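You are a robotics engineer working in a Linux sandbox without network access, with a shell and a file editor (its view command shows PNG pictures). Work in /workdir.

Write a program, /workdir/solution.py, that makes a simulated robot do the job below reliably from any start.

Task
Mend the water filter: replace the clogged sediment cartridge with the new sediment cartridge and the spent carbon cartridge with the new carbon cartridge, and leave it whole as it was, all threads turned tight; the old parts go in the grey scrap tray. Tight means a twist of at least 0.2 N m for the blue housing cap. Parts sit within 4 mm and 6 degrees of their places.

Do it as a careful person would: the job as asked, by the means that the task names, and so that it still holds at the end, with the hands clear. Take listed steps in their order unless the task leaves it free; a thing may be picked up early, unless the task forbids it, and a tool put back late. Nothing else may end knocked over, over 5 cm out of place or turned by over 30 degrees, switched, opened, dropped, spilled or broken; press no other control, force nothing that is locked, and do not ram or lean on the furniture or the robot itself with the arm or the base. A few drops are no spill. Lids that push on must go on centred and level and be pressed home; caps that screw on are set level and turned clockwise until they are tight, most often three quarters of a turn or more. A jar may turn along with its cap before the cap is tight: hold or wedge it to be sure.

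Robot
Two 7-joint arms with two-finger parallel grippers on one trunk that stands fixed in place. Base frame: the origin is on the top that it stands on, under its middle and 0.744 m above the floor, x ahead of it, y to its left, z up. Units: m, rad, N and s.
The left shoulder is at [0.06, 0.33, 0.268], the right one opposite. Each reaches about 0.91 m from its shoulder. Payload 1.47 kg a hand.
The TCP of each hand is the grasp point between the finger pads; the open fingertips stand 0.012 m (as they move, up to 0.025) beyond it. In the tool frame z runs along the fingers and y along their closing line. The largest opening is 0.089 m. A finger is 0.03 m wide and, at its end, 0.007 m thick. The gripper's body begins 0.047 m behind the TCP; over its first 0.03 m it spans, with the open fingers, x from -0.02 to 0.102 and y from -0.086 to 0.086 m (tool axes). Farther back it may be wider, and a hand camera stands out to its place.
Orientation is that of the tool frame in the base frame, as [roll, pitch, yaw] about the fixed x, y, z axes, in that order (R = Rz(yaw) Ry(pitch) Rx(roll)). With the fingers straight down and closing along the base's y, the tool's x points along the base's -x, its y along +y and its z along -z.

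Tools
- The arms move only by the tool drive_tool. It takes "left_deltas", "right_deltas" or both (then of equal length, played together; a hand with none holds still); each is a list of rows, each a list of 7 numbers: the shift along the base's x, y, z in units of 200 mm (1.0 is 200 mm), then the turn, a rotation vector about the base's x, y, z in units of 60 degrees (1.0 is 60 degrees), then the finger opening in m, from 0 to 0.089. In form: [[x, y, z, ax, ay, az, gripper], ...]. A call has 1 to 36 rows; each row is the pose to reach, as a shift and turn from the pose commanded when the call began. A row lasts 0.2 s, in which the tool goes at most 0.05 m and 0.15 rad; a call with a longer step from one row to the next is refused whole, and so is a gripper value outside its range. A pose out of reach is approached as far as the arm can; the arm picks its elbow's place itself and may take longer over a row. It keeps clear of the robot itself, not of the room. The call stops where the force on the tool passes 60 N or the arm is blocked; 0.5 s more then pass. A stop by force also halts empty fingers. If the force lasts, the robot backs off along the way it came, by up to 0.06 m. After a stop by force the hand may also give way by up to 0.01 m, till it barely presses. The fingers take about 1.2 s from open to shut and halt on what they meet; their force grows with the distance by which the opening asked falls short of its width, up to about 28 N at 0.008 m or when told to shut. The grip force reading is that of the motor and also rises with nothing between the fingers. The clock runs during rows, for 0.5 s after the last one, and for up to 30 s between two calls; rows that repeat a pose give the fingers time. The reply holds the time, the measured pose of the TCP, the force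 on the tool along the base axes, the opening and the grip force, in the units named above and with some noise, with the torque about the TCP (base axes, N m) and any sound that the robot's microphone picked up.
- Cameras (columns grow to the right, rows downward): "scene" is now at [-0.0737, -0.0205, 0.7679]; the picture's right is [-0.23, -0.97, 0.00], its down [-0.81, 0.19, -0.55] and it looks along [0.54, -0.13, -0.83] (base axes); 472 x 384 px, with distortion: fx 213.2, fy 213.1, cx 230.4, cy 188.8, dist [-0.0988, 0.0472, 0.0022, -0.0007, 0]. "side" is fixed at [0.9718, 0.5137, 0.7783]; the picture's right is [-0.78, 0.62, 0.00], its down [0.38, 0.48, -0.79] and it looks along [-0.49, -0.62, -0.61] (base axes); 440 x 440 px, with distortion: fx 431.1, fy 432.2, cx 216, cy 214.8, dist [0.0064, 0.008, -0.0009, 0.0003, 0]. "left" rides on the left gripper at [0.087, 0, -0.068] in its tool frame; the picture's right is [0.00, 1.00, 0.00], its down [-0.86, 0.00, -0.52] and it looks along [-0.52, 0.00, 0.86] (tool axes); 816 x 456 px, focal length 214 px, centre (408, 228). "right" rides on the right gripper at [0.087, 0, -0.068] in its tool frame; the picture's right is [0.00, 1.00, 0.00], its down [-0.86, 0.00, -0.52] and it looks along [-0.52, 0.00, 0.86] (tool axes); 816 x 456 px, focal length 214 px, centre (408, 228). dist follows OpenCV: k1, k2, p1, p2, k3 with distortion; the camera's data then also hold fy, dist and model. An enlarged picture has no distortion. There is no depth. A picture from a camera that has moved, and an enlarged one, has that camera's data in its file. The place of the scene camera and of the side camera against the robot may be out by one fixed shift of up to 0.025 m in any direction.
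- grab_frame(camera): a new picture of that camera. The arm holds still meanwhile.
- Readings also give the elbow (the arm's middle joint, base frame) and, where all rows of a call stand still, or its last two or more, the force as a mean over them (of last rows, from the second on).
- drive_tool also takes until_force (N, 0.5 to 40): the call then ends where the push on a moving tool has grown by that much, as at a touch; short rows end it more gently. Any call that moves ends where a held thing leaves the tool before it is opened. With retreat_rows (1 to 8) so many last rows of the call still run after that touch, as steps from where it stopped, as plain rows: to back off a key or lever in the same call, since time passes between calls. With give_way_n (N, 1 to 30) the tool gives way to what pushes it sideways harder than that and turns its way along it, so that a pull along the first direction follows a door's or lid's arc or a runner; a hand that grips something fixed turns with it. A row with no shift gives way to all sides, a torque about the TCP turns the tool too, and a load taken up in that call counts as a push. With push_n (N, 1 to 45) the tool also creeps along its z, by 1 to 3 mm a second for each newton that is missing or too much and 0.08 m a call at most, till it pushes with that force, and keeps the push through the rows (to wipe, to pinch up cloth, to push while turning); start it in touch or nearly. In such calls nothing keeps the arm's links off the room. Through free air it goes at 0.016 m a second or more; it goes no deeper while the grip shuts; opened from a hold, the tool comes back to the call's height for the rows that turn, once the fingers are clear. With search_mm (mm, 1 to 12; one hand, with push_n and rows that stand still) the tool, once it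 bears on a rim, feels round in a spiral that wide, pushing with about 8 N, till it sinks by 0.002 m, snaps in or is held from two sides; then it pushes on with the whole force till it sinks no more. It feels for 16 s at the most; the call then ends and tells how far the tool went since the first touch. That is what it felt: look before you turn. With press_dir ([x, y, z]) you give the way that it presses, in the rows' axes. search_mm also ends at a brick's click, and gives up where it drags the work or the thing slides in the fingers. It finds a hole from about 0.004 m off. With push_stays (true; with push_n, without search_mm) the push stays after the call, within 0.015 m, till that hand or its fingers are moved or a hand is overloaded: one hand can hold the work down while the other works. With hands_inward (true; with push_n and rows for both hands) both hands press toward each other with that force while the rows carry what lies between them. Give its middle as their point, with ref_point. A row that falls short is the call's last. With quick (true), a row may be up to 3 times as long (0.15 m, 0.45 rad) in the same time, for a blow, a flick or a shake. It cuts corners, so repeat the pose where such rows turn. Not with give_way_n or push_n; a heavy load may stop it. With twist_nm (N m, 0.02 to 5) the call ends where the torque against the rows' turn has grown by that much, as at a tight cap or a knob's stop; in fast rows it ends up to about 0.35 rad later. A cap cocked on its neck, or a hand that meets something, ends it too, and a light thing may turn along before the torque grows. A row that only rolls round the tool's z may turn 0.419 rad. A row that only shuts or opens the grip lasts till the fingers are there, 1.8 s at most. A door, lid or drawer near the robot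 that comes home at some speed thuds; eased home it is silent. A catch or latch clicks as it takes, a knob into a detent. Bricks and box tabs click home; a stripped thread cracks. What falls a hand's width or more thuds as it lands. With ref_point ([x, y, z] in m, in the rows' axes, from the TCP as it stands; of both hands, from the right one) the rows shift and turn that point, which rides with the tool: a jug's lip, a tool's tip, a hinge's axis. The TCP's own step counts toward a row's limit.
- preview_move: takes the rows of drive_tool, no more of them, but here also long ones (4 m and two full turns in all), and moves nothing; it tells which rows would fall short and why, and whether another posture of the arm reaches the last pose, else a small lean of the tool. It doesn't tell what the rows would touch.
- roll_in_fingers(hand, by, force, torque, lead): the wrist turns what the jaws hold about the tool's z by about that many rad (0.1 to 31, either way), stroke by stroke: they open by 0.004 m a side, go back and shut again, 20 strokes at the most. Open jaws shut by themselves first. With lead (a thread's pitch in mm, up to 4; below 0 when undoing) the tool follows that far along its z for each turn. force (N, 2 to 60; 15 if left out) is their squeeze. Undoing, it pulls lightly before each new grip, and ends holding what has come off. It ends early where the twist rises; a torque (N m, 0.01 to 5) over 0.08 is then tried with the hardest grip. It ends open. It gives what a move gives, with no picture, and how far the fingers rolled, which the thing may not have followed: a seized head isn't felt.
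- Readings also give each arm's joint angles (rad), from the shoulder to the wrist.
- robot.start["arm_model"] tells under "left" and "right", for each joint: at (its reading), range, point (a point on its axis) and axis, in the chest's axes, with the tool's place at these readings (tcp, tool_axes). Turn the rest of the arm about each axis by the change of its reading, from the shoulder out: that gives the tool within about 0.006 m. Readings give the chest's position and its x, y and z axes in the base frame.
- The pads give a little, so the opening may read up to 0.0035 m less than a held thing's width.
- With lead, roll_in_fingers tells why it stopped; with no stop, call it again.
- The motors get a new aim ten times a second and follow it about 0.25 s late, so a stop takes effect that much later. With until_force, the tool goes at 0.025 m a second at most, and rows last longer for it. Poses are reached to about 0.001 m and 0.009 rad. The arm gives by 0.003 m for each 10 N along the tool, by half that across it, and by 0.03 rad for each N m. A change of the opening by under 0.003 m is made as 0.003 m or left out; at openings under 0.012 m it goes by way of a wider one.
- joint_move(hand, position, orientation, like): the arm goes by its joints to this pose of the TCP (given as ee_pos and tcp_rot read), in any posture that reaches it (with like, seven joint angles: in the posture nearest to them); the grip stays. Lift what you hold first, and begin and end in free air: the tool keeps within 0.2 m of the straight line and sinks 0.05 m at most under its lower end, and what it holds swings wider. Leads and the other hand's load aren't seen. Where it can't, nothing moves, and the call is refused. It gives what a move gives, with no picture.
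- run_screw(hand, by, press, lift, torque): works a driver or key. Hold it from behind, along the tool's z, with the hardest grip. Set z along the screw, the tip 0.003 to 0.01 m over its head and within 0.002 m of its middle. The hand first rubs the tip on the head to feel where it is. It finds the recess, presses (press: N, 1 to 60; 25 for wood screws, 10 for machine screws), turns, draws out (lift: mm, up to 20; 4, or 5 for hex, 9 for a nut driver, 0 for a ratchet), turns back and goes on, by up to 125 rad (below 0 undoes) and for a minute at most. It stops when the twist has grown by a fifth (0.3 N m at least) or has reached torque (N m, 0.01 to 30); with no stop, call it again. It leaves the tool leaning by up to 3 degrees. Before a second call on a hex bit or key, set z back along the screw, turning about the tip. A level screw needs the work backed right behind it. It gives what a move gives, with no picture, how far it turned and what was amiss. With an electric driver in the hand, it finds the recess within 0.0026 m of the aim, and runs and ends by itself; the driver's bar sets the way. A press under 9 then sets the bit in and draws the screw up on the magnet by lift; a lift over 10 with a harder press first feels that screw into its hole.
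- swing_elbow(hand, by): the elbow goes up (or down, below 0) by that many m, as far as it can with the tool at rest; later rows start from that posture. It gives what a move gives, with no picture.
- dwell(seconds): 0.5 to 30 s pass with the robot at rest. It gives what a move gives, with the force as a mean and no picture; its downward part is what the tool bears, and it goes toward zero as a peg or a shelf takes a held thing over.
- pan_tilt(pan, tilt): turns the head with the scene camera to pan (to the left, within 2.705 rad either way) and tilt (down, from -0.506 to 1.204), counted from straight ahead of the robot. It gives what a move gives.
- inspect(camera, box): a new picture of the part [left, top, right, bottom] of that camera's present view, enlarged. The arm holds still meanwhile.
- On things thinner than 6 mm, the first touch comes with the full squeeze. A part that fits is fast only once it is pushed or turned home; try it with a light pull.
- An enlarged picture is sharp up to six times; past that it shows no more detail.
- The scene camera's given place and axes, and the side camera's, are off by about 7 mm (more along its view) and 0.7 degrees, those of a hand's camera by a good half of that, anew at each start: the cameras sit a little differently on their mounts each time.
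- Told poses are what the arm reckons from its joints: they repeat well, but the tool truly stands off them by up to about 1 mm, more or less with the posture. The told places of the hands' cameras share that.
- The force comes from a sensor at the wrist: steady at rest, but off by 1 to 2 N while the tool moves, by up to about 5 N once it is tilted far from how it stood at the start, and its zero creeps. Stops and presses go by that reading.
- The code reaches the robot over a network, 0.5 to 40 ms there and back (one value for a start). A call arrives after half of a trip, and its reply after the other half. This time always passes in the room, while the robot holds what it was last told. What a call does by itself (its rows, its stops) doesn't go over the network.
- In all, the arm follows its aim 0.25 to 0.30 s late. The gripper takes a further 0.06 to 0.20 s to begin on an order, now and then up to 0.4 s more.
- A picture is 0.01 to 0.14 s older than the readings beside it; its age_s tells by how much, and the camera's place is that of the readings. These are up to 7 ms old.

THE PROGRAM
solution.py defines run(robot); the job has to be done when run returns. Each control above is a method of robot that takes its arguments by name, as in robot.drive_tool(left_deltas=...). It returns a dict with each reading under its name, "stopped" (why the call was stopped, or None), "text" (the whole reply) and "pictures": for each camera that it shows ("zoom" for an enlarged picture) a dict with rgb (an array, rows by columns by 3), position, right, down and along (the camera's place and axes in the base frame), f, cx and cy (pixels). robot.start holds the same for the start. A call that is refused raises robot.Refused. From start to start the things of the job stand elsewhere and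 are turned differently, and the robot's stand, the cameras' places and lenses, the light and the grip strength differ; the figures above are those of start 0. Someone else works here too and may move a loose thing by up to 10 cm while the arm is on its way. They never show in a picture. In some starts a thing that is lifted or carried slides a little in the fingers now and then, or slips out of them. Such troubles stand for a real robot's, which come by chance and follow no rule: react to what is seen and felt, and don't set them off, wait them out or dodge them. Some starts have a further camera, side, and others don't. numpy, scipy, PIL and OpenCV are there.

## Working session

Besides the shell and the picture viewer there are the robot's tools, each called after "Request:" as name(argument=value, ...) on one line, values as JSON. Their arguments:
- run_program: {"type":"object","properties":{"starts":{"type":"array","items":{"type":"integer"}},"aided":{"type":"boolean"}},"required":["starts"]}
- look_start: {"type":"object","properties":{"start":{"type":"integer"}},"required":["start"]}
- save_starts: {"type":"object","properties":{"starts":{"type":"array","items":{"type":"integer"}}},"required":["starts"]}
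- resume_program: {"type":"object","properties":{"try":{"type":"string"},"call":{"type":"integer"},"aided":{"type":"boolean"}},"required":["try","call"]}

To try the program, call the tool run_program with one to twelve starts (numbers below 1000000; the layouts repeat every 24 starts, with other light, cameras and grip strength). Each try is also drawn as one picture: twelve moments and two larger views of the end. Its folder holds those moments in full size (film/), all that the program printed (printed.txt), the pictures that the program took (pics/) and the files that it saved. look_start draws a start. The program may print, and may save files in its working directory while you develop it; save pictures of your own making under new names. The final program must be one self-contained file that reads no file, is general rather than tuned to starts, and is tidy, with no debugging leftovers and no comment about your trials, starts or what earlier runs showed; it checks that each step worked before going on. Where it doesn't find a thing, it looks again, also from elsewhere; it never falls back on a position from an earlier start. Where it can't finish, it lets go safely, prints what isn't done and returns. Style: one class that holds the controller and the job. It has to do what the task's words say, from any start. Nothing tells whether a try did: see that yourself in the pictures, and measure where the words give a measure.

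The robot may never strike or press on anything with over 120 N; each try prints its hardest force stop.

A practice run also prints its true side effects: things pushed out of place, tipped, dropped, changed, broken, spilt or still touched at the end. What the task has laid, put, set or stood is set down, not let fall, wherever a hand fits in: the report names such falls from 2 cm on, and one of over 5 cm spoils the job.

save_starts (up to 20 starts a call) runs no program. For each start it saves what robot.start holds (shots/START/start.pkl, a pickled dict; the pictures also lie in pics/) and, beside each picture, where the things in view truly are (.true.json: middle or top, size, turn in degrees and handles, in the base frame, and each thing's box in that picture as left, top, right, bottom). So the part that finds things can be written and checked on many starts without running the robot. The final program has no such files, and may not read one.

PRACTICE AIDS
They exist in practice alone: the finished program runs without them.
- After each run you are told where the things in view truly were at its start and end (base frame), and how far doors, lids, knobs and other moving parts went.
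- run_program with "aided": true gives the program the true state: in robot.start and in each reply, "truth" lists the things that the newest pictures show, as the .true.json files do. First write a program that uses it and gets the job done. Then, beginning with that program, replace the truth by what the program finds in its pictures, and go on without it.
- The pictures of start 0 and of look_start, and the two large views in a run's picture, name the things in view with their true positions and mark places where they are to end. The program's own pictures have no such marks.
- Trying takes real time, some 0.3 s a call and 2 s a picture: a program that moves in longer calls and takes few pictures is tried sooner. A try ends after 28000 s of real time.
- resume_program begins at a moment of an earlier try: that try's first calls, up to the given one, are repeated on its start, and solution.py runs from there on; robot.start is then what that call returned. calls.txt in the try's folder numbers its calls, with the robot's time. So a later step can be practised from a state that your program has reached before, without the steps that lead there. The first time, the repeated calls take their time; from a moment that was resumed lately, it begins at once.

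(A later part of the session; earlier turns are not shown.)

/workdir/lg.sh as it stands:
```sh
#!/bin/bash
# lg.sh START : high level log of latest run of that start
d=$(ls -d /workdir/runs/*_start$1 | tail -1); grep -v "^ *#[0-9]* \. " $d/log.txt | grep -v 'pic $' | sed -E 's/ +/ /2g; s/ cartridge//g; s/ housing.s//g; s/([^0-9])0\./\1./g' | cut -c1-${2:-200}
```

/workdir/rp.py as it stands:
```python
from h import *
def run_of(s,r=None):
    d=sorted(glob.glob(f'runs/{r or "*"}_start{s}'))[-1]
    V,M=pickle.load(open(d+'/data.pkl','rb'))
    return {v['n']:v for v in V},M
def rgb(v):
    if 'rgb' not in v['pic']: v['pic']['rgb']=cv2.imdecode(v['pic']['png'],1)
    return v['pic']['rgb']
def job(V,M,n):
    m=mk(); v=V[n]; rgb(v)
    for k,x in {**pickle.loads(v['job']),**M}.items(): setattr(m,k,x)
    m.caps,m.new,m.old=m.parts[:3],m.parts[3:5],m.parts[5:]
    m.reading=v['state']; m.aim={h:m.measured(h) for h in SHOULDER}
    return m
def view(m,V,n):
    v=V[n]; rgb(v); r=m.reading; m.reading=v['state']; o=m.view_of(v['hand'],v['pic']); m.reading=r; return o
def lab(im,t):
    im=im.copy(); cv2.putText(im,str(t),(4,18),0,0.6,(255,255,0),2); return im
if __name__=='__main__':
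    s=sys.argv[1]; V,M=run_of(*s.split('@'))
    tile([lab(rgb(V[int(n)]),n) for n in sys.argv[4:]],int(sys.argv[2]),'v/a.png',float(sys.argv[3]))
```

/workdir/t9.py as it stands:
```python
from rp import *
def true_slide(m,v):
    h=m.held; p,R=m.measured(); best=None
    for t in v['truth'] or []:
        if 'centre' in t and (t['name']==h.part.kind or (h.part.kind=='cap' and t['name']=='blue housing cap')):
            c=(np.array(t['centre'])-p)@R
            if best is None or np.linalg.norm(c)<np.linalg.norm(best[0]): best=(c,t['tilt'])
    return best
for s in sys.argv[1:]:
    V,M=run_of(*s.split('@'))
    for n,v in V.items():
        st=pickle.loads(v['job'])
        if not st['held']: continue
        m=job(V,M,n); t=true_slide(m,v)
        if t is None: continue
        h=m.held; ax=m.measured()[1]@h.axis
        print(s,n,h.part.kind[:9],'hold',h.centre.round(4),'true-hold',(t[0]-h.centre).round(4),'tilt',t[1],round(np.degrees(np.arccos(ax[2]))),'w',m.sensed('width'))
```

View /workdir/runs/015_start7/film.png

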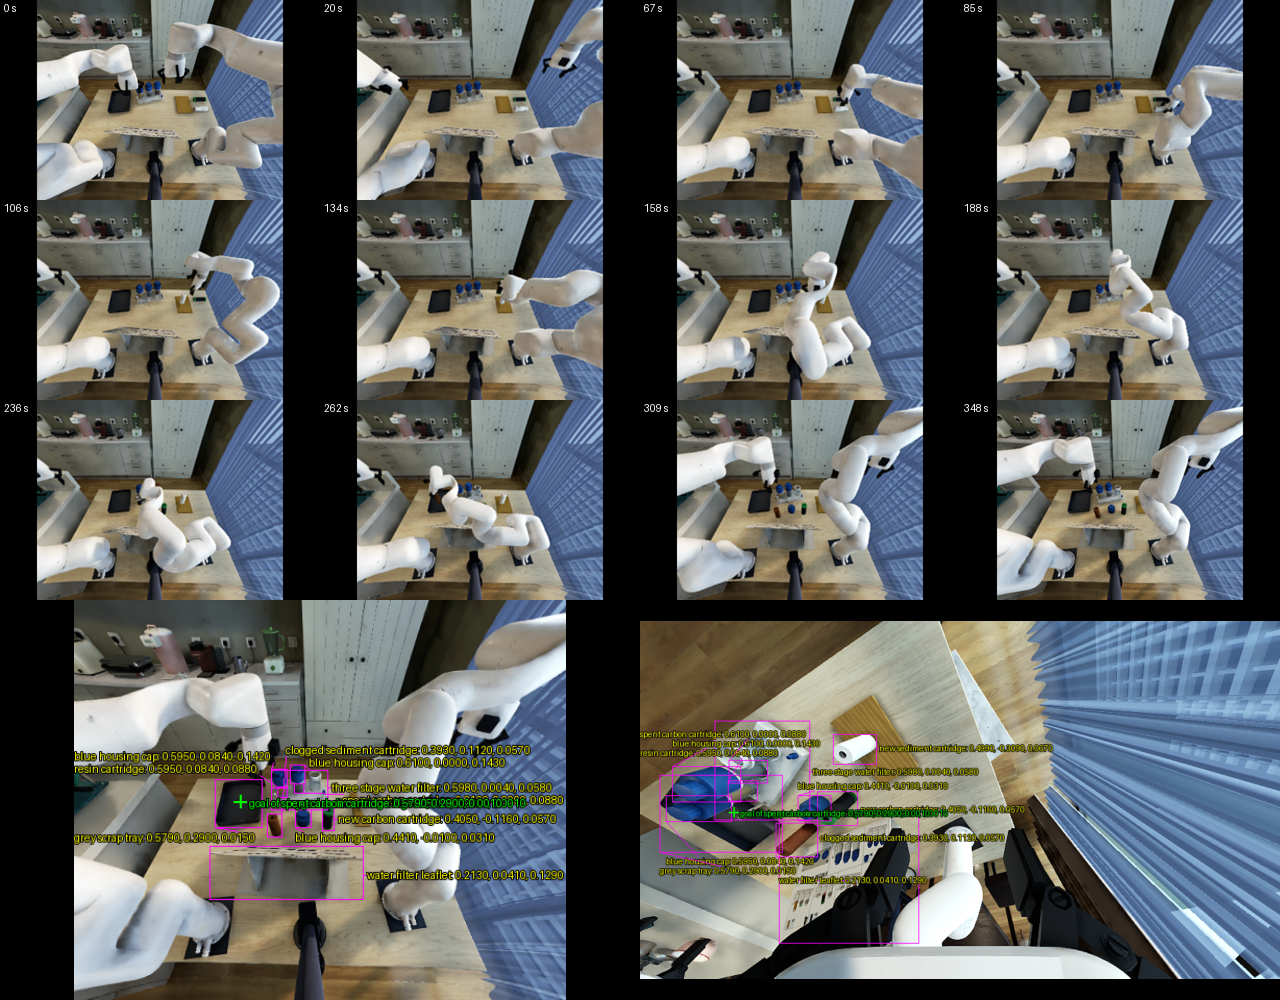

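```bash
cd /workdir && ./lg.sh 11 170 | awk '/> open_housing 0/,0' | grep -v "unwind\|score_of\|preview" | head -120
```

```text
> open_housing 0
 > unscrew <sediment cap [ .6243 -.0461 .1511] [. . 1.]>
  = refit_filter -> True [.6143 .0427 7.973 ] (.7s)
  = refit_filter -> True [.614 .0427 7.9715] (.9s)
  = comes_away -> False (.0s)
  = comes_away -> True (.0s)
 > set_down <lambda>
  = carry_to <lambda> -> [[[.452 .016 .0751],z[ . . -1.]],.0673] (.3s)
  = lower [[.452 .016 .0751],z[ . . -1.]] .0200 -> .0024 (.0s)
  #64 pic TRUE blue housing[.452, .014, .032]y5t0
> scrap_old 0
 > take <clogged sediment [ .6246 -.047 .0933] [. . 1.]> tray_goals
  = refit_filter -> True [.615 .0421 7.98 ] (.5s)
  = plan <clogged sediment [ .6263 -.0475 .0933] [. . 1.]> -> plan(hold([-.02 . .0613],[ .389 -. -.921]) open .071 [[ .6216 -.0502 .1575],z[ .34 .19 -.92]]) (1.0s)
  > pick plan(hold([-.02 . .0613],[ .389 -. -.921]) open .071 [[ .6216 -.0502 .1575],z[ .34 .19 -.92]]) [V,V]
   = refit_filter -> True [.6144 .0422 7.9732] (.8s)
   !! pick: the clogged sediment slipped out of the fingers
Trouble: the clogged sediment slipped out of the fingers.
> recover
> scrap_old 0
 = find_tray [.508 .32 .0138] -> solid[.508 .324 .014] (.3s)
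 > take <clogged sediment [ .6248 -.047 .0358] [. . 1.]> tray_goals
  > locate <clogged sediment [ .6248 -.047 .0358] [. . 1.]>
   = search <clogged sediment [ .6248 -.047 .0358] [. . 1.]> [ .6248 -.047 .0358] -> [[.4261,[ .6183 -.059 .0971],[.0883 .1874 .9783]],[.4256,[ .6131 -.0598 .1002],[.1839
   = search <clogged sediment [ .6183 -.059 .0971] [.09 .19 .98]> [ .6183 -.059 .0971] -> [[.4475,[ .6166 -.0549 .0954],[.1062 .1399 .9844]],[.4396,[ .6328 -.0326 .0959],
   = polish <clogged sediment [ .6161 -.0558 .0954] [.13 .15 .98]> -> .7486 (.1s)
  > restand <clogged sediment [ .6161 -.0558 .0954] [.13 .15 .98]> [V,V] [.5923 .3006 .0641]
   = plan <clogged sediment [ .6161 -.0558 .0954] [.13 .15 .98]> -> plan(hold([.0256 . .0608],[-.479 -. -.878]) open .071 [[ .6189 -.0498 .1611],z[ .28 .14 -.95]]) (3.5s)
   > pick plan(hold([.0256 . .0608],[-.479 -. -.878]) open .071 [[ .6189 -.0498 .1611],z[ .28 .14 -.95]]) [V,V]
    = polish <clogged sediment [ .6134 -.056 .0967] [.17 .15 .97]> -> .2348 (.3s)
   > set_down <lambda>
    = carry_to <lambda> -> [[[.3738 .1086 .1257],z[-.42 .24 -.88]],.0713] (.4s)
    = lower [[.3738 .1086 .1257],z[-.42 .24 -.88]] .0200 -> .0272 (.0s)
    !! set_down: the clogged sediment did not come to rest where it should
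Trouble: the clogged sediment did not come to rest where it should.
> recover
 > set_down <lambda>
  = carry_to <lambda> -> [[[.3738 .1086 .1257],z[-.42 .24 -.88]],.0713] (.0s)
  = lower [[.3738 .1086 .1257],z[-.42 .24 -.88]] .0200 -> .0277 (.0s)
  !! set_down: the clogged sediment did not come to rest where it should
Trouble: the clogged sediment did not come to rest where it should.
> recover
 > set_down <lambda>
  = carry_to <lambda> -> [[[.3738 .1086 .1257],z[-.42 .24 -.88]],.0713] (.0s)
  = lower [[.3738 .1086 .1257],z[-.42 .24 -.88]] .0200 -> .0277 (.0s)
  !! set_down: the clogged sediment did not come to rest where it should
Trouble: the clogged sediment did not come to rest where it should.
> scrap_old 0
 #130 pic TRUE three stage [.509, .117, .061]y54t0 new carbon c[.495, -.094, .06]y-85t0 resin cartri[.568, .175, .093]y54t0 blue housing[.353, .066, .032]y2t0 blue housin
 = find_tray [.508 .324 .0138] -> solid[.5 .356 .014] (.3s)
 > take <clogged sediment [.3678 .112 .0879] [-. . 1.]> tray_goals
  > locate <clogged sediment [.3678 .112 .0879] [-. . 1.]>
   = search <clogged sediment [.3678 .112 .0879] [-. . 1.]> [.3678 .112 .0879] -> [[.6448,[.3459 .1843 .0213],[-.7525 .6559 -.0594]],[.6423,[.3466 .1846 .0209],[-.7742 .6
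   = search <clogged sediment [.3459 .1843 .0213] [-.75 .66 -.06]> [.3459 .1843 .0213] -> [[.6863,[.3461 .1828 .0183],[-.7601 .6497 -.0125]],[.6837,[.3463 .1834 .0187],[-
   = polish <clogged sediment [.3451 .1842 .018 ] [-.77 .63 . ]> -> .3413 (.1s)
  > restand <clogged sediment [.3451 .1842 .018 ] [-.77 .63 . ]> [V,V,V] [.5843 .3326 .0641]
   = plan <clogged sediment [.3451 .1842 .018 ] [-.77 .63 . ]> -> plan(hold([-.0221 . .0214],[ .949 -. -.315]) open .071 [[.3666 .1667 .0313],z[-.24 .2 -.95]]) (4.6s)
   > pick plan(hold([-.0221 . .0214],[ .949 -. -.315]) open .071 [[.3666 .1667 .0313],z[-.24 .2 -.95]]) [V,V,V]
    = polish <clogged sediment [.3449 .184 .019 ] [ .77 -.63 . ]> -> .6214 (.2s)
   > set_down <lambda>
    = carry_to <lambda> -> [[[.4747 .352 .0879],z[ .95 -. -.32]],.0713] (.6s)
    = lower [[.4747 .352 .0879],z[ .95 -. -.32]] .0200 -> .0035 (.0s)
    #166 pic TRUE clogged sedi[.488, .351, .064]y-156t180
  > locate <clogged sediment [.4882 .3517 .0636] [-. -. 1.]>
   = search <clogged sediment [.4882 .3517 .0636] [-. -. 1.]> [.4882 .3517 .0636] -> [[.7792,[.4883 .3516 .0675],[-.0011 -.0146 .9999]],[.7760,[.4882 .3514 .071 ],[-.0023
   = polish <clogged sediment [.4879 .3511 .0639] [-. . 1.]> -> .6697 (.1s)
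  = plan <clogged sediment [.4879 .3511 .0639] [-. . 1.]> -> plan(hold([. . .0602],[-. -. -1.]) open .071 [[.4879 .3511 .1242],z[ . -. -1.]]) (.5s)
  > pick plan(hold([. . .0602],[-. -. -1.]) open .071 [[.4879 .3511 .1242],z[ . -. -1.]]) [V,V]
   = polish <clogged sediment [.4878 .3507 .0641] [-. . 1.]> -> .7772 (.2s)
 > set_down tray_goals
  = carry_to tray_goals -> [[[.4566 .344 .1243],z[ . . -1.]],.0713] (.0s)
  = lower [[.4566 .344 .1243],z[ . . -1.]] .0200 -> -.0001 (.0s)
  #189 pic TRUE clogged sedi[.457, .344, .064]y-156t180
 = find_tray [.5 .356 .0138] -> solid[.5 .356 .014] (.3s)
> insert_new 0
 > take <new sediment [ .5529 -.2208 .0708] [-. -. 1.]> <lambda>
  > locate <new sediment [ .5529 -.2208 .0708] [-. -. 1.]>
   = search <new sediment [ .5529 -.2208 .0708] [-. -. 1.]> [ .5529 -.2208 .0708] -> [[.7248,[ .5527 -.2205 .0717],[-.015 .0077 .9999]],[.2419,[ .6232 -.1409 .0548],[ .50
   = polish <new sediment [ .553 -.2208 .0704] [-. -. 1.]> -> .6345 (.1s)
  = plan <new sediment [ .553 -.2208 .0704] [-. -. 1.]> -> plan(hold([. . .0602],[-. -. -1.]) open .071 [[ .553 -.2208 .1306],z[ . . -1.]]) (.5s)
  > pick plan(hold([. . .0602],[-. -. -1.]) open .071 [[ .553 -.2208 .1306],z[ . . -1.]]) [V,V]
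   = polish <new sediment [ .5528 -.2208 .0711] [-. -. 1.]> -> .6312 (.2s)
  !! carry_to: the new sediment slipped out of the fingers
Trouble: the new sediment slipped out of the fingers.
> recover
> insert_new 0
 > take <new sediment [ .6111 -.0702 .0358] [. . 1.]> <lambda>
  > locate <new sediment [ .6111 -.0702 .0358] [. . 1.]>
   #218 pic TRUE new sediment[.617, -.003, .02]y-8t90
   = search <new sediment [ .6111 -.0702 .0358] [. . 1.]> [ .6111 -.0702 .0358] -> [[.5205,[ .6164 -.0048 .0292],[.1693 .9856 .0016]],[.3905,[.4733 .0239 .0742],[ .2286 -
   = search <new sediment [ .6164 -.0048 .0292] [.17 .99 . ]> [ .6164 -.0048 .0292] -> [[.4841,[ .6174 -.0059 .0294],[-.1683 -.9836 .0641]],[.3664,[.4682 .0308 .0678],[ .
   = polish <new sediment [ .6177 -.0034 .0214] [-.15 -.99 .02]> -> .3549 (.2s)
  > restand <new sediment [ .6177 -.0034 .0214] [-.15 -.99 .02]> [V,V,V] [ .6251 -.0475 .0933]
   = plan <new sediment [ .6177 -.0034 .0214] [-.15 -.99 .02]> -> None (1.7s)
   = plan <new sediment [ .6177 -.0034 .0214] [-.15 -.99 .02]> -> None (1.8s)
   !! restand: no hand can grip the new sediment where it is
Trouble: no hand can grip the new sediment where it is.
> recover
> insert_new 0
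 > take <new sediment [ .6177 -.0034 .0214] [-.15 -.99 .02]> <lambda>
  > locate <new sediment [ .6177 -.0034 .0214] [-.15 -.99 .02]>
   = search <new sediment [ .6177 -.0034 .0214] [-.15 -.99 .02]> [ .6177 -.0034 .0214] -> [[.3313,[ .5179 -.1159 .0717],[ .2265 -.2912 .9295]],[.3136,[.6372 .1342 .0947],
   = search <new sediment [ .5179 -.1159 .0717] [ .23 -.29 .93]> [ .5179 -.1159 .0717] -> [[.5707,[.4649 .0312 .0762],[ .035 -.1869 .9818]],[.5533,[.4506 .0383 .0665],[ .
   = search <new sediment [.4649 .0312 .0762] [ .04 -.19 .98]> [.4649 .0312 .0762] -> [[.4549,[.5657 .1168 .0873],[-.0629 -.2226 .9729]],[.4047,[.5502 .1057 .0877],[ .176
   = search <new sediment [.5657 .1168 .0873] [-.06 -.22 .97]> -> [[.3559,[ .066 -.2111 .0772],[.549 .4598 .6979]],[.2991,[-.0051 -.2722 .0558],[ .7094 -.1256 .6936]],[.2
   = search <new sediment [ .066 -.2111 .0772] [.55 .46 .7 ]> [ .066 -.2111 .0772] -> [[.2597,[-.0065 -.1134 .0391],[.2779 .895 .3489]],[.2578,[-.0008 -.112 .0548],[.3406
   = search <new sediment [-.0065 -.1134 .0391] [.28 .9 .35]> [-.0065 -.1134 .0391] -> [[.2368,[-.0146 -.113 .0331],[.0781 .9969 .0068]],[.2020,[ .0498 -.2543 .025 ],[ .9
   = polish <new sediment [-.0158 -.1152 .032 ] [-.06 -1. .04]> -> .2256 (.1s)
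  > restand <new sediment [-.0158 -.1152 .032 ] [-.06 -1. .04]> [V,V,V] [ .6251 -.0475 .0933]
   = plan <new sediment [-.0158 -.1152 .032 ] [-.06 -1. .04]> -> None (8.7s)
   = plan <new sediment [-.0158 -.1152 .032 ] [-.06 -1. .04]> -> None (9.0s)
   !! restand: no hand can grip the new sediment where it is
Trouble: no hand can grip the new sediment where it is.
> recover
> insert_new 0
 > take <new sediment [-.0158 -.1152 .032 ] [-.06 -1. .04]> <lambda>
  > locate <new sediment [-.0158 -.1152 .032 ] [-.06 -1. .04]>
   = search <new sediment [-.0158 -.1152 .032 ] [-.06 -1. .04]> [-.0158 -.1152 .032 ] -> [[.2548,[ .04 -.2785 .04 ],[-.9468 .128 .2954]],[.2525,[ .059 -.1079 .0521],[-.32
   = search <new sediment [ .04 -.2785 .04 ] [-.95 .13 .3 ]> [ .04 -.2785 .04 ] -> [[.2594,[ .0571 -.2023 .0246],[-.0756 .9908 -.112 ]],[.2464,[-.021 -.3882 .0354],[ .173
   = search <new sediment [ .0571 -.2023 .0246] [-.08 .99 -.11]> [ .0571 -.2023 .0246] -> [[.3541,[-.0036 -.3234 .0738],[.0545 .4713 .8803]],[.3275,[-.0007 -.3254 .073 ],
```

```bash
cd /workdir && awk '/> scrap_old 0/,/#130 pic/' runs/015_start11/log.txt | grep '#[0-9]* \.\|!!\|> ' | cut -c1-200 | sed -n 7,48p; echo; awk '/> insert_new 0/,/#218 pic/' runs/015_start11/log.txt | grep '#[0-9]* \.\|!!\|> ' | cut -c1-220 | sed -n 6,18p; grep -h "left the tool" runs/*/log.txt | wc -l; grep -l "left the tool" runs/*/log.txt
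```

```text
  > pick plan(hold([-0.02    0.      0.0613],[ 0.389 -0.    -0.921]) open 0.071 [[ 0.6216 -0.0502  0.1575],z[ 0.34  0.19 -0.92]]) [V,V]
   #72 . r t147.2 p[0.6219, -0.05, 0.2228] psi0.066 F[-0.5, -0.9, 0.4] T[0.08, -0.04, 0.02] q5=-0.1 w0.0887 g0.0 ez0.53   
   = refit_filter -> True [0.6144 0.0422 7.9732]  (0.8s)
   #74 . r t149.3 p[0.6211, -0.0498, 0.2224] psi0.065 F[-0.5, -0.8, 0.3] T[0.08, -0.05, 0.02] q5=-0.1 w0.0709 g0.1 ez0.54   
   #75 . r t152.7 p[0.6204, -0.05, 0.1572] psi0.065 F[-0.4, -0.5, 0.5] T[0.04, -0.02, 0.02] q5=-0.1 w0.0709 g0.1 ez0.52 {'until_force': 5}  
   #76 . r t154.6 p[0.6205, -0.0501, 0.1572] psi0.062 F[-0.3, -0.6, 0.3] T[0.02, -0.04, 0.02] q5=-0.1 w0.0471 g27.8 ez0.52   
   #77 . r t155.8 p[0.6205, -0.0504, 0.1726] psi0.062 F[-0.2, -0.7, -0.7] T[0.07, 0.0, 0.02] q5=-0.1 w0.0471 g27.6 ez0.53 {'until_force': 7}  
   #78 . r t157.1 p[0.6202, -0.0501, 0.2416] psi0.062 F[-0.6, -0.4, 0.4] T[0.01, -0.05, 0.0] q5=-0.1 w0.026 g2.1 ez0.54  STOP stopped in row 5 (right hand): the held thing left the tool; the commanded
   !! pick: the clogged sediment cartridge slipped out of the fingers
> recover
 #79 . r t159.3 p[0.6203, -0.0502, 0.2412] psi0.062 F[-0.4, -0.4, 0.4] T[0.03, -0.03, 0.0] q5=-0.1 w0.06 g0.1 ez0.54   
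 #80 . r t160.8 p[0.6205, -0.0505, 0.3067] psi0.063 F[-0.3, -0.5, 0.0] T[0.05, -0.02, 0.01] q5=-0.0 w0.06 g0.0 ez0.54   
 #81 . r t164.3 p[0.6205, -0.0505, 0.3068] psi0.063 F[-0.3, -0.5, 0.2] T[0.05, -0.02, 0.02] q5=-0.0 w0.06 g0.0 ez0.54 {'seconds': 3}  
 > unwind
> scrap_old 0
 #82 . r t168.3 p[0.3838, -0.5287, 0.4208] psi-0.001 F[-0.3, -0.2, 0.5] T[0.01, -0.04, 0.0] q5=-0.1 w0.06 g0.0 ez0.56   
 #84 . l t170.6 p[0.3869, 0.305, 0.2203] psi0.002 F[0.7, -0.1, -0.1] T[0.03, 0.09, 0.0] q5=-0.7 w0.0887 g0.0 ez0.47   
 #87 . l t172.1 p[0.4887, 0.3371, 0.2493] psi-0.001 F[0.5, 0.1, 0.3] T[-0.01, 0.07, 0.0] q5=-0.3 w0.0887 g0.1 ez0.56   
 = find_tray [0.508  0.32   0.0138] -> solid[0.508 0.324 0.014]   (0.3s)
 > take <clogged sediment cartridge [ 0.6248 -0.047   0.0358] [0. 0. 1.]> tray_goals
  > locate <clogged sediment cartridge [ 0.6248 -0.047   0.0358] [0. 0. 1.]>
   #90 . l t175.1 p[0.5832, 0.0135, 0.2696] psi0.623 F[0.6, 0.5, 0.0] T[-0.05, 0.07, 0.0] q5=0.5 w0.0887 g0.0 ez0.48   
   #93 . l t177.9 p[0.5536, -0.0312, 0.2714] psi-0.630 F[0.5, 0.3, -0.1] T[-0.04, 0.07, 0.0] q5=0.3 w0.0887 g0.1 ez0.49   
   = search <clogged sediment cartridge [ 0.6248 -0.047   0.0358] [0. 0. 1.]> [ 0.6248 -0.047   0.0358] -> [[0.4261,[ 0.6183 -0.059   0.0971],[0.0883 0.1874 0.9783]],[0.4256,[ 0.6131 -0.0598  0.1002],
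   #96 . l t180.0 p[0.5465, -0.0414, 0.2503] psi-0.624 F[0.1, 0.0, -0.3] T[0.01, 0.02, -0.01] q5=0.3 w0.0887 g0.1 ez0.49   
   #99 . l t183.0 p[0.6054, -0.0132, 0.2772] psi0.618 F[0.3, -0.1, 0.0] T[0.02, 0.03, 0.0] q5=0.4 w0.0887 g0.2 ez0.52   
   = search <clogged sediment cartridge [ 0.6183 -0.059   0.0971] [0.09 0.19 0.98]> [ 0.6183 -0.059   0.0971] -> [[0.4475,[ 0.6166 -0.0549  0.0954],[0.1062 0.1399 0.9844]],[0.4396,[ 0.6328 -0.0326  0.
   = polish <clogged sediment cartridge [ 0.6161 -0.0558  0.0954] [0.13 0.15 0.98]> -> 0.7486   (0.1s)
  > restand <clogged sediment cartridge [ 0.6161 -0.0558  0.0954] [0.13 0.15 0.98]> [V,V] [0.5923 0.3006 0.0641]
   = plan <clogged sediment cartridge [ 0.6161 -0.0558  0.0954] [0.13 0.15 0.98]> -> plan(hold([0.0256 0.     0.0608],[-0.479 -0.    -0.878]) open 0.071 [[ 0.6189 -0.0498  0.1611],z[ 0.28  0.14 -0.95]
   > pick plan(hold([0.0256 0.     0.0608],[-0.479 -0.    -0.878]) open 0.071 [[ 0.6189 -0.0498  0.1611],z[ 0.28  0.14 -0.95]]) [V,V]
    #102 . l t192.6 p[0.6166, -0.044, 0.2528] psi-1.690 F[0.4, -0.1, -0.1] T[0.03, 0.05, 0.01] q5=0.0 w0.0887 g0.1 ez0.48   
    #103 . l t193.8 p[0.6175, -0.0472, 0.2261] psi-1.922 F[0.4, 0.0, 0.2] T[-0.01, 0.06, 0.0] q5=-0.0 w0.0887 g0.0 ez0.47   
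    = polish <clogged sediment cartridge [ 0.6134 -0.056   0.0967] [0.17 0.15 0.97]> -> 0.2348   (0.3s)
    #105 . l t195.4 p[0.6178, -0.0488, 0.226] psi-1.940 F[0.4, 0.1, 0.0] T[-0.01, 0.05, 0.01] q5=0.0 w0.0709 g0.0 ez0.46   
    #106 . l t198.5 p[0.6194, -0.0501, 0.1618] psi-1.939 F[0.4, -0.1, 0.1] T[0.01, 0.05, 0.01] q5=0.0 w0.0709 g0.0 ez0.45 {'until_force': 5}  
    #107 . l t200.5 p[0.6193, -0.05, 0.1617] psi-1.938 F[0.4, 0.0, 0.1] T[-0.01, 0.01, 0.01] q5=0.0 w0.0467 g27.5 ez0.45   
    #108 . l t201.6 p[0.6181, -0.0516, 0.1764] psi-1.936 F[0.0, -0.2, -1.3] T[0.04, -0.01, 0.01] q5=0.0 w0.0467 g27.3 ez0.46 {'until_force': 7}  
    #109 . l t202.8 p[0.6156, -0.0524, 0.2124] psi-1.929 F[2.4, 2.0, -1.3] T[0.2, -0.14, 0.01] q5=0.0 w0.0467 g27.6 ez0.46   
   > set_down <lambda>
     #111 . l t207.8 p[0.3811, 0.1032, 0.2503] psi-0.031 F[0.6, -0.2, -1.4] T[0.05, 0.11, 0.01] q5=0.1 w0.0485 g27.7 ez0.55   
     #112 . l t208.9 p[0.3737, 0.1087, 0.1757] psi0.093 F[0.6, -0.2, -1.0] T[0.03, 0.06, 0.01] q5=0.1 w0.0485 g27.8 ez0.55   

   #201 . r t329.1 p[0.5544, -0.2325, 0.2867] psi0.643 F[0.0, 0.1, -0.6] T[-0.04, 0.01, -0.01] q5=-0.0 w0.0887 g0.0 ez0.56   
   = search <new sediment cartridge [ 0.5529 -0.2208  0.0708] [-0. -0.  1.]> [ 0.5529 -0.2208  0.0708] -> [[0.7248,[ 0.5527 -0.2205  0.0717],[-0.015   0.0077  0.9999]],[0.2419,[ 0.6232 -0.1409  0.0548],[ 0.5049  0.8456 -
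   = polish <new sediment cartridge [ 0.553  -0.2208  0.0704] [-0. -0.  1.]> -> 0.6345   (0.1s)
  = plan <new sediment cartridge [ 0.553  -0.2208  0.0704] [-0. -0.  1.]> -> plan(hold([0.     0.     0.0602],[-0. -0. -1.]) open 0.071 [[ 0.553  -0.2208  0.1306],z[ 0.  0. -1.]])   (0.5s)
  > pick plan(hold([0.     0.     0.0602],[-0. -0. -1.]) open 0.071 [[ 0.553  -0.2208  0.1306],z[ 0.  0. -1.]]) [V,V]
   #204 . r t332.2 p[0.5533, -0.2206, 0.196] psi0.026 F[0.1, 0.0, 0.1] T[-0.02, 0.0, -0.01] q5=-0.0 w0.0887 g0.0 ez0.55   
   = polish <new sediment cartridge [ 0.5528 -0.2208  0.0711] [-0. -0.  1.]> -> 0.6312   (0.2s)
   #206 . r t333.2 p[0.5531, -0.2203, 0.1958] psi0.029 F[0.1, 0.0, 0.0] T[-0.02, 0.0, -0.02] q5=-0.0 w0.0709 g0.3 ez0.55   
   #207 . r t336.4 p[0.5529, -0.2213, 0.1309] psi0.031 F[-0.1, 0.0, 0.2] T[-0.01, -0.01, -0.01] q5=-0.1 w0.0709 g0.0 ez0.54 {'until_force': 5}  
   #208 . r t338.4 p[0.5529, -0.2213, 0.131] psi0.022 F[0.1, 0.1, 0.2] T[-0.04, 0.03, 0.0] q5=-0.1 w0.0464 g27.5 ez0.54   
   #209 . r t339.5 p[0.5527, -0.2213, 0.1462] psi0.022 F[-0.1, 0.1, -0.8] T[-0.04, 0.0, -0.01] q5=-0.1 w0.0464 g26.9 ez0.54 {'until_force': 7}  
   #210 . r t340.7 p[0.5525, -0.2211, 0.1811] psi0.021 F[0.1, 0.2, -0.6] T[-0.05, 0.02, -0.01] q5=-0.0 w0.0464 g26.6 ez0.55   
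  #212 . r t344.2 p[0.6113, -0.0701, 0.3002] psi-1.373 F[0.1, 0.3, 0.1] T[-0.07, -0.01, 0.0] q5=-0.1 w0.0203 g1.5 ez0.50  STOP stopped in row 14 (right hand): the held thing left the tool; the commanded pose is now the m
5
runs/013_start0/log.txt
runs/013_start5/log.txt
runs/015_start11/log.txt
runs/015_start3/log.txt
```

```bash
cd /workdir && for f in runs/013_start0 runs/013_start5 runs/015_start3; do echo $f; grep '#[0-9]* \.' $f/log.txt | grep -B5 "left the tool" | sed 's/^ *//' | cut -c1-190; done; python3 t9.py 0 1 2 3 5 6 7 9 10 11 12 19 2>&1 | head -60
```

```text
runs/013_start0
#164 . r t305.4 p[0.1461, -0.201, 0.1942] psi-1.232 F[0.2, -0.2, 0.2] T[0.02, -0.01, 0.0] w0.068 g0.1 ez0.46   
#165 . r t308.6 p[0.1458, -0.2012, 0.1295] psi-1.233 F[0.2, -0.1, 0.2] T[0.01, 0.02, 0.0] w0.068 g0.1 ez0.48 {'until_force': 5}  
#166 . r t310.3 p[0.1458, -0.2012, 0.1294] psi-1.233 F[0.1, -0.2, 0.4] T[0.02, 0.02, -0.01] w0.0436 g26.9 ez0.48   
#168 . r t311.8 p[0.1456, -0.2012, 0.1446] psi-1.234 F[0.4, -0.5, -1.2] T[0.06, 0.06, -0.02] w0.0436 g26.8 ez0.47 {'until_force': 9}  
#169 . r t313.1 p[0.1456, -0.2011, 0.1796] psi-1.234 F[0.0, -0.1, -0.2] T[0.01, 0.0, 0.0] w0.0408 g1.1 ez0.46   
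#172 . r t314.2 p[0.1459, -0.2012, 0.1869] psi-1.232 F[0.0, -0.4, -0.5] T[0.05, 0.01, -0.02] w0.0 g14.9 ez0.46  STOP stopped in row 1 (right hand): the held thing left the tool; the commande
runs/013_start5
#208 . r t382.9 p[0.5668, -0.1598, 0.1835] psi-1.631 F[2.9, 0.6, -3.8] T[-0.13, 0.65, 0.78] w0.0413 g27.2 ez0.43   
#209 . r t384.0 p[0.5671, -0.1593, 0.1833] psi-1.639 F[3.3, 1.1, -4.7] T[-0.01, 0.56, 0.85] w0.0413 g26.8 ez0.43   
#210 . r t385.2 p[0.5674, -0.1592, 0.1832] psi-1.650 F[3.1, 0.7, -4.1] T[-0.11, 0.58, 0.83] w0.0413 g27.3 ez0.43   
#211 . r t386.3 p[0.5678, -0.1586, 0.1831] psi-1.658 F[2.9, 1.1, -4.6] T[-0.01, 0.56, 0.87] w0.0413 g26.2 ez0.43   
#212 . r t387.5 p[0.5681, -0.1593, 0.1831] psi-1.668 F[4.3, 1.5, -5.0] T[0.02, 0.35, 0.88] w0.0413 g26.3 ez0.43   
#213 . r t389.2 p[0.5681, -0.1602, 0.1856] psi-2.321 F[2.3, 1.5, -0.4] T[0.07, -0.03, 0.02] w0.0 g22.7 ez0.41 {'twist_nm': 0.25} STOP stopped in row 5 (right hand): the held thing left the t
runs/015_start3
#192 . r t357.4 p[0.5958, -0.1515, 0.2485] psi-1.369 F[0.2, 0.2, 0.8] T[-0.06, 0.01, 0.01] q5=0.2 w0.0473 g26.9 ez0.53 {'until_force': 3.5} STOP stopped in row 7 (right hand): the force on t
#193 . r t374.6 p[0.5902, -0.1498, 0.2486] psi-1.377 F[0.1, -0.7, 3.4] T[-0.07, 0.01, -0.01] q5=0.2 w0.0473 g26.8 ez0.53 {'push_n': 4, 'search_mm': 6, 'press_dir': [0, 0, -1]}  
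#194 . r t375.4 p[0.5902, -0.1498, 0.2486] psi-1.377 F[0.0, -0.6, 3.3] T[-0.08, -0.01, -0.01] q5=0.2 w0.0473 g26.9 ez0.53   
#195 . r t376.3 p[0.5901, -0.1501, 0.2485] psi-1.374 F[-0.3, 0.1, 1.7] T[-0.07, 0.0, 0.0] q5=0.2 w0.0473 g26.8 ez0.53 {'until_force': 3.5} STOP stopped in row 2 (right hand): the force on th
#196 . r t377.5 p[0.5904, -0.1498, 0.2917] psi-1.375 F[0.3, 0.6, -0.8] T[-0.08, 0.05, -0.01] q5=0.2 w0.0473 g27.2 ez0.53   
#198 . r t381.4 p[0.4301, -0.153, 0.1722] psi0.018 F[0.2, 0.4, 0.4] T[-0.05, 0.03, -0.01] q5=-0.1 w0.0215 g1.5 ez0.56  STOP stopped in row 16 (right hand): the held thing left the tool; the 
0 159 new sedim hold [0.0192 0.     0.0598] true-hold [-0.0007 -0.0001  0.0018] tilt 0 0 w 0.0436
0 186 cap hold [0.     0.     0.0419] true-hold [-0.0001  0.0004  0.0005] tilt 0 0 w 0.0413
0 332 new carbo hold [-0.0093  0.      0.0604] true-hold [0.0007 0.0007 0.0005] tilt 0 0 w 0.044
0 358 cap hold [0.     0.     0.0419] true-hold [ 0.0009 -0.0002  0.0005] tilt 0 0 w 0.0416
1 140 new sedim hold [0.    0.    0.061] true-hold [-0.0003 -0.0001 -0.0016] tilt 0 0 w 0.0484
1 144 new sedim hold [0.    0.    0.061] true-hold [ 0.0005  0.     -0.0019] tilt 23 23 w 0.0484
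1 147 new sedim hold [0.    0.    0.061] true-hold [ 0.0008  0.0003 -0.0008] tilt 0 0 w 0.0484
1 237 cap hold [0.     0.     0.0432] true-hold [-0.     -0.0001 -0.0023] tilt 0 0 w 0.0456
1 348 new carbo hold [-0.0099  0.      0.0628] true-hold [-0.0006 -0.0003  0.0057] tilt 0 0 w 0.0476
1 372 cap hold [0.     0.     0.0432] true-hold [ 0.0006 -0.0005 -0.0025] tilt 0 0 w 0.0459
2 157 new sedim hold [0.    0.    0.059] true-hold [-0.0003  0.0002  0.0002] tilt 0 0 w 0.0445
2 161 new sedim hold [0.    0.    0.059] true-hold [-0.0009  0.0003  0.0002] tilt 23 23 w 0.0445
2 164 new sedim hold [0.    0.    0.059] true-hold [-0.0007 -0.0002  0.0012] tilt 23 23 w 0.0445
2 167 new sedim hold [0.    0.    0.059] true-hold [0.     0.0005 0.0013] tilt 0 0 w 0.0445
2 171 new sedim hold [0.    0.    0.059] true-hold [-0.0003 -0.0006  0.0012] tilt 0 0 w 0.0445
2 174 new sedim hold [0.    0.    0.059] true-hold [-0.0001 -0.0007  0.001 ] tilt 23 23 w 0.0445
2 279 cap hold [0.     0.     0.0422] true-hold [ 0.0001  0.0007 -0.001 ] tilt 0 0 w 0.0424
3 143 new sedim hold [0.     0.     0.0605] true-hold [-0.      0.0003 -0.004 ] tilt 0 0 w 0.0475
3 147 new sedim hold [0.     0.     0.0605] true-hold [-0.0003  0.0003 -0.0041] tilt 0 0 w 0.0475
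3 150 new sedim hold [0.     0.     0.0605] true-hold [-0.0005 -0.0003 -0.0035] tilt 0 0 w 0.0473
3 153 new sedim hold [0.     0.     0.0605] true-hold [-0.0005  0.0001 -0.0037] tilt 0 0 w 0.0473
3 156 new sedim hold [0.     0.     0.0605] true-hold [-0.001   0.0003 -0.0033] tilt 0 0 w 0.0473
3 159 new sedim hold [0.     0.     0.0605] true-hold [ 0.0002 -0.     -0.0029] tilt 0 0 w 0.0473
3 162 new sedim hold [0.     0.     0.0605] true-hold [-0.0006 -0.0002 -0.0034] tilt 0 0 w 0.0473
3 165 new sedim hold [0.     0.     0.0605] true-hold [-0.0005 -0.0005 -0.0031] tilt 23 23 w 0.0473
3 168 new sedim hold [0.     0.     0.0605] true-hold [-0.0004 -0.0002 -0.0034] tilt 23 23 w 0.0473
3 171 new sedim hold [0.     0.     0.0605] true-hold [-0.0003  0.0006 -0.0035] tilt 0 0 w 0.0473
3 174 new sedim hold [0.     0.     0.0605] true-hold [-0.0004  0.     -0.0029] tilt 0 0 w 0.0473
3 177 new sedim hold [0.     0.     0.0605] true-hold [-0.0004 -0.0002 -0.0033] tilt 23 23 w 0.0473
3 181 new sedim hold [0.     0.     0.0605] true-hold [ 0.0002  0.     -0.0028] tilt 0 0 w 0.0473
3 185 new sedim hold [0.     0.     0.0605] true-hold [-0.0003 -0.0004 -0.0036] tilt 0 0 w 0.0473
3 188 new sedim hold [0.     0.     0.0605] true-hold [-0.0004 -0.0006 -0.0031] tilt 23 23 w 0.0473
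3 219 new sedim hold [0.     0.     0.0605] true-hold [ 0.0025 -0.0002 -0.004 ] tilt 0 0 w 0.0473
3 223 new sedim hold [0.     0.     0.0605] true-hold [ 0.002  -0.     -0.0039] tilt 0 0 w 0.0473
3 226 new sedim hold [0.     0.     0.0605] true-hold [ 0.0017 -0.0001 -0.0036] tilt 23 23 w 0.0473
3 230 new sedim hold [0.     0.     0.0605] true-hold [ 0.0015  0.0005 -0.0042] tilt 0 0 w 0.0473
3 234 new sedim hold [0.     0.     0.0605] true-hold [ 0.0017 -0.0006  0.0039] tilt 1 0 w 0.0467
3 237 new sedim hold [0.     0.     0.0605] true-hold [0.0024 0.0001 0.0043] tilt 0 0 w 0.0467
3 240 new sedim hold [0.     0.     0.0605] true-hold [0.0018 0.0001 0.0044] tilt 0 0 w 0.0467
3 244 new sedim hold [0.     0.     0.0605] true-hold [ 0.0023 -0.      0.0046] tilt 23 23 w 0.0467
3 247 new sedim hold [0.     0.     0.0605] true-hold [0.0024 0.0003 0.004 ] tilt 0 0 w 0.0467
3 281 new sedim hold [0.     0.     0.0605] true-hold [ 0.0006 -0.0003 -0.0009] tilt 0 0 w 0.0465
3 285 new sedim hold [0.     0.     0.0605] true-hold [-0.0002 -0.0001 -0.0015] tilt 0 0 w 0.0465
3 288 new sedim hold [0.     0.     0.0605] true-hold [ 0.0001 -0.0004 -0.0011] tilt 23 23 w 0.0465
3 322 new sedim hold [0.     0.     0.0605] true-hold [0.0022 0.0005 0.0003] tilt 0 0 w 0.0467
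3 326 new sedim hold [0.     0.     0.0605] true-hold [ 0.0015 -0.0009  0.0004] tilt 0 0 w 0.0467
3 329 new sedim hold [0.     0.     0.0605] true-hold [ 0.0021 -0.0002 -0.0006] tilt 22 23 w 0.0467
3 363 new sedim hold [0.     0.     0.0605] true-hold [ 0.0005  0.0004 -0.0019] tilt 0 0 w 0.0465
3 367 new sedim hold [0.     0.     0.0605] true-hold [ 0.001  -0.0005 -0.0014] tilt 0 0 w 0.0465
3 370 new sedim hold [0.     0.     0.0605] true-hold [ 0.0006 -0.0002 -0.002 ] tilt 23 23 w 0.0465
3 404 new sedim hold [0.     0.     0.0605] true-hold [ 0.0004  0.0005 -0.0018] tilt 1 1 w 0.0465
3 408 new sedim hold [0.     0.     0.0605] true-hold [ 0.0013 -0.0004 -0.0019] tilt 23 23 w 0.0465
3 411 new sedim hold [0.     0.     0.0605] true-hold [ 0.001   0.     -0.0017] tilt 0 0 w 0.0465
5 132 new sedim hold [0.     0.     0.0583] true-hold [-0.0033 -0.0005 -0.0047] tilt 179 0 w 0.0432
5 260 cap hold [0.     0.     0.0418] true-hold [-0.0003 -0.0009 -0.0034] tilt 0 0 w 0.0413
5 380 new carbo hold [-0.0093  0.      0.0602] true-hold [ 0.0022 -0.0003 -0.0087] tilt 0 0 w 0.0437
5 405 cap hold [0.     0.     0.0418] true-hold [-0.0002 -0.0008 -0.0036] tilt 0 0 w 0.0415
6 141 new sedim hold [0.     0.     0.0578] true-hold [-0.     -0.0004  0.0005] tilt 0 0 w 0.0432
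6 165 cap hold [0.     0.     0.0415] true-hold [-0.0006  0.0004 -0.0003] tilt 0 0 w 0.0408
6 288 new carbo hold [-0.0092  0.      0.0597] true-hold [ 0.0001  0.0002 -0.0004] tilt 0 0 w 0.0432
```

```bash
cd /workdir && for s in 9 19; do echo == $s; grep -B14 -m1 "tight but not down" runs/015_start$s/log.txt | sed 's/^ *//' | cut -c1-170 | tail -9; grep -m1 "= calibrate" runs/015_start$s/log.txt; grep "> screw" runs/015_start$s/log.txt; done; echo == 10; grep -B8 -m1 "fingers met" runs/015_start10/log.txt | sed 's/^ *//' | cut -c1-200; echo == 12;  grep -B10 -m1 "fingers missed" runs/015_start12/log.txt | sed 's/^ *//' | cut -c1-170; echo == 5;  grep -B10 -m1 "fingers missed" runs/015_start5/log.txt | sed 's/^ *//' | cut -c1-170
```

```text
== 9
#187 . r t378.7 p[0.5611, -0.0485, 0.2437] psi1.481 F[0.4, 0.0, -0.1] T[0.01, 0.03, 0.02] q5=0.3 w0.0596 g0.1 ez0.52   
#189 . r t383.4 p[0.572, -0.0058, 0.2686] psi-0.988 F[-0.1, -0.1, 0.2] T[0.03, -0.04, 0.02] q5=0.6 w0.0883 g0.1 ez0.47   
#190 . r t384.3 p[0.5729, -0.0016, 0.2704] psi-1.232 F[0.0, 0.1, 0.3] T[-0.01, -0.01, 0.03] q5=0.7 w0.0883 g0.0 ez0.47   
#191 pic 
#193 . r t389.0 p[0.5872, -0.0291, 0.2701] psi1.286 F[0.2, 0.5, 0.1] T[-0.07, 0.01, 0.01] q5=0.4 w0.0883 g0.1 ez0.49   
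#194 . r t390.4 p[0.5889, -0.0345, 0.2706] psi1.791 F[0.1, -0.3, 0.5] T[0.05, -0.01, 0.02] q5=0.3 w0.0883 g0.1 ez0.49   
#195 pic 
= refit_filter -> True [0.6123 0.0196 7.2074]  (1.5s)
!! close_housing: the sediment housing's cap is tight but not down
 = calibrate -> True  s0.997 z-0.0074 (9.6s)
 > screw <sediment housing's cap [ 0.561  -0.0458  0.1451] [0. 0. 1.]>
 > screw <sediment housing's cap [ 0.5604 -0.0468  0.1355] [0. 0. 1.]>
 > screw <sediment housing's cap [ 0.5601 -0.0465  0.1356] [0. 0. 1.]>
 > screw <carbon housing's cap [0.6142 0.0201 0.1451] [0. 0. 1.]>
== 19
#210 . r t400.1 p[0.6546, -0.0228, 0.184] psi-1.135 F[0.4, 0.3, 0.2] T[-0.09, 0.05, 0.52] q5=0.2 w0.0409 g28.2 ez0.44   
#211 . r t401.7 p[0.6546, -0.0228, 0.1839] psi-1.152 F[0.1, 0.6, 0.2] T[-0.1, 0.03, 0.0] q5=0.2 w0.0589 g0.0 ez0.44   
#212 . r t403.2 p[0.6544, -0.0229, 0.248] psi-1.144 F[0.3, 0.7, -0.3] T[-0.11, 0.05, -0.01] q5=0.2 w0.0589 g0.0 ez0.43   
#214 . r t406.8 p[0.569, -0.0521, 0.2489] psi0.629 F[0.3, 0.5, 0.2] T[-0.08, 0.07, -0.02] q5=0.1 w0.0887 g0.0 ez0.55   
#215 pic 
#217 . r t408.4 p[0.7032, -0.0317, 0.2495] psi0.611 F[0.3, 0.9, -0.1] T[-0.11, 0.05, -0.04] q5=0.1 w0.0887 g0.2 ez0.49   
#218 pic 
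= refit_filter -> True [0.6436 0.0594 7.9933]  (0.6s)
!! close_housing: the sediment housing's cap is tight but not down
 = calibrate -> True  s0.992 z-0.0022 (8.3s)
 > screw <sediment housing's cap [ 0.6549 -0.0232  0.1496] [0. 0. 1.]>
 > screw <sediment housing's cap [ 0.6554 -0.0233  0.1428] [0. 0. 1.]>
 > screw <carbon housing's cap [0.6434 0.0604 0.1496] [0. 0. 1.]>
== 10
> restand <new carbon cartridge [ 0.6528 -0.2303  0.0477] [-0.28  0.83  0.48]> [V,V,V] [ 0.6259 -0.0588  0.0942]
= plan <new carbon cartridge [ 0.6528 -0.2303  0.0477] [-0.28  0.83  0.48]> -> plan(hold([0.0191 0.     0.0251],[-0.867 -0.    -0.498]) open 0.070 [[ 0.6612 -0.2605  0.0443],z[-0.16  0.84 -0.51]])   (
> pick plan(hold([0.0191 0.     0.0251],[-0.867 -0.    -0.498]) open 0.070 [[ 0.6612 -0.2605  0.0443],z[-0.16  0.84 -0.51]]) [V,V,V]
#37 . r t85.3 p[0.6546, -0.2619, 0.1093] psi1.785 F[1.6, -2.5, 3.4] T[-0.23, 0.03, 0.13] q5=0.8 w0.0887 g0.0 ez0.41   
#38 pic 
= polish <new carbon cartridge [ 0.6535 -0.2303  0.0477] [-0.27  0.83  0.49]> -> 0.3417   (0.3s)
#39 . r t86.9 p[0.6549, -0.2623, 0.109] psi1.772 F[1.9, -2.4, 2.9] T[-0.19, 0.08, 0.17] q5=0.8 w0.0701 g0.0 ez0.41   
#40 . r t90.0 p[0.6617, -0.261, 0.0608] psi1.777 F[1.3, -2.8, 2.8] T[-0.16, 0.04, 0.1] q5=0.8 w0.0701 g0.2 ez0.38 {'until_force': 5} STOP stopped in row 14 (right hand): the arm was blocked (upper arm
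!! pick: the fingers met something on the way to the new carbon cartridge
== 12
= polish <sediment housing's cap [ 0.4647 -0.0304  0.0355] [ 0.07 -0.15  0.99]> -> 0.3659   (0.1s)
> restand <sediment housing's cap [ 0.4647 -0.0304  0.0355] [ 0.07 -0.15  0.99]> [V,V] [ 0.6199 -0.0667  0.1415]
= plan <sediment housing's cap [ 0.4647 -0.0304  0.0355] [ 0.07 -0.15  0.99]> -> plan(hold([0.     0.     0.0418],[-0. -0. -1.]) open 0.064 [[ 0.4675 -0.0366  0.0767],z[-
> pick plan(hold([0.     0.     0.0418],[-0. -0. -1.]) open 0.064 [[ 0.4675 -0.0366  0.0767],z[-0.07  0.15 -0.99]]) [V,V]
#190 . r t352.7 p[0.4752, -0.0421, 0.1409] psi0.343 F[0.6, 0.0, 0.2] T[-0.01, 0.09, 0.03] q5=0.2 w0.0889 g0.0 ez0.54   
#191 pic 
= polish <sediment housing's cap [ 0.4651 -0.0317  0.033 ] [ 0. -0.  1.]> -> 0.3380   (0.2s)
#192 . r t354.1 p[0.4651, -0.032, 0.1426] psi0.312 F[0.7, 0.0, 0.1] T[0.01, 0.11, 0.01] q5=-0.0 w0.064 g0.0 ez0.54   
#193 . r t357.4 p[0.4653, -0.0317, 0.0749] psi0.312 F[0.6, -0.1, 0.4] T[0.0, 0.09, 0.01] q5=-0.0 w0.064 g0.1 ez0.53 {'until_force': 5}  
#194 . r t359.6 p[0.4654, -0.0313, 0.0753] psi0.311 F[0.7, 0.0, 0.0] T[0.0, 0.1, 0.01] q5=-0.1 w0.0 g23.0 ez0.53   
!! pick: the fingers missed the sediment housing's cap
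== 5
= search <sediment housing's cap [ 0.4287 -0.2594  0.0308] [ 0. -0.  1.]> [ 0.4287 -0.2594  0.0308] -> [[0.7860,[ 0.4295 -0.2594  0.0364],[-0.0183 -0.0908  0.9957]],[0.76
= polish <sediment housing's cap [ 0.4311 -0.2583  0.0257] [0. 0. 1.]> -> 0.7483   (0.2s)
= plan <sediment housing's cap [ 0.4311 -0.2583  0.0257] [0. 0. 1.]> -> plan(hold([0.     0.     0.0418],[-0. -0. -1.]) open 0.064 [[ 0.4311 -0.2583  0.0675],z[-0. -0. -1
> pick plan(hold([0.     0.     0.0418],[-0. -0. -1.]) open 0.064 [[ 0.4311 -0.2583  0.0675],z[-0. -0. -1.]]) [V,V]
#155 . r t280.7 p[0.4313, -0.2584, 0.1319] psi0.082 F[0.1, 0.0, -0.6] T[0.03, 0.01, 0.01] q5=0.0 w0.0888 g0.1 ez0.57   
#156 pic 
= polish <sediment housing's cap [ 0.4311 -0.2583  0.0281] [ 0. -0.  1.]> -> 0.5913   (0.2s)
#157 . r t282.3 p[0.4311, -0.2583, 0.1321] psi0.081 F[0.0, -0.1, -0.5] T[0.03, 0.0, 0.01] q5=0.0 w0.064 g0.0 ez0.57   
#158 . r t285.5 p[0.4314, -0.2583, 0.0701] psi0.073 F[-0.2, -0.1, -0.3] T[0.03, -0.03, 0.01] q5=0.0 w0.064 g0.0 ez0.56 {'until_force': 5}  
#159 . r t287.6 p[0.4313, -0.2582, 0.0701] psi0.073 F[-0.1, 0.1, -0.4] T[0.01, -0.02, 0.01] q5=0.0 w0.0 g23.1 ez0.56   
!! pick: the fingers missed the sediment housing's cap
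```

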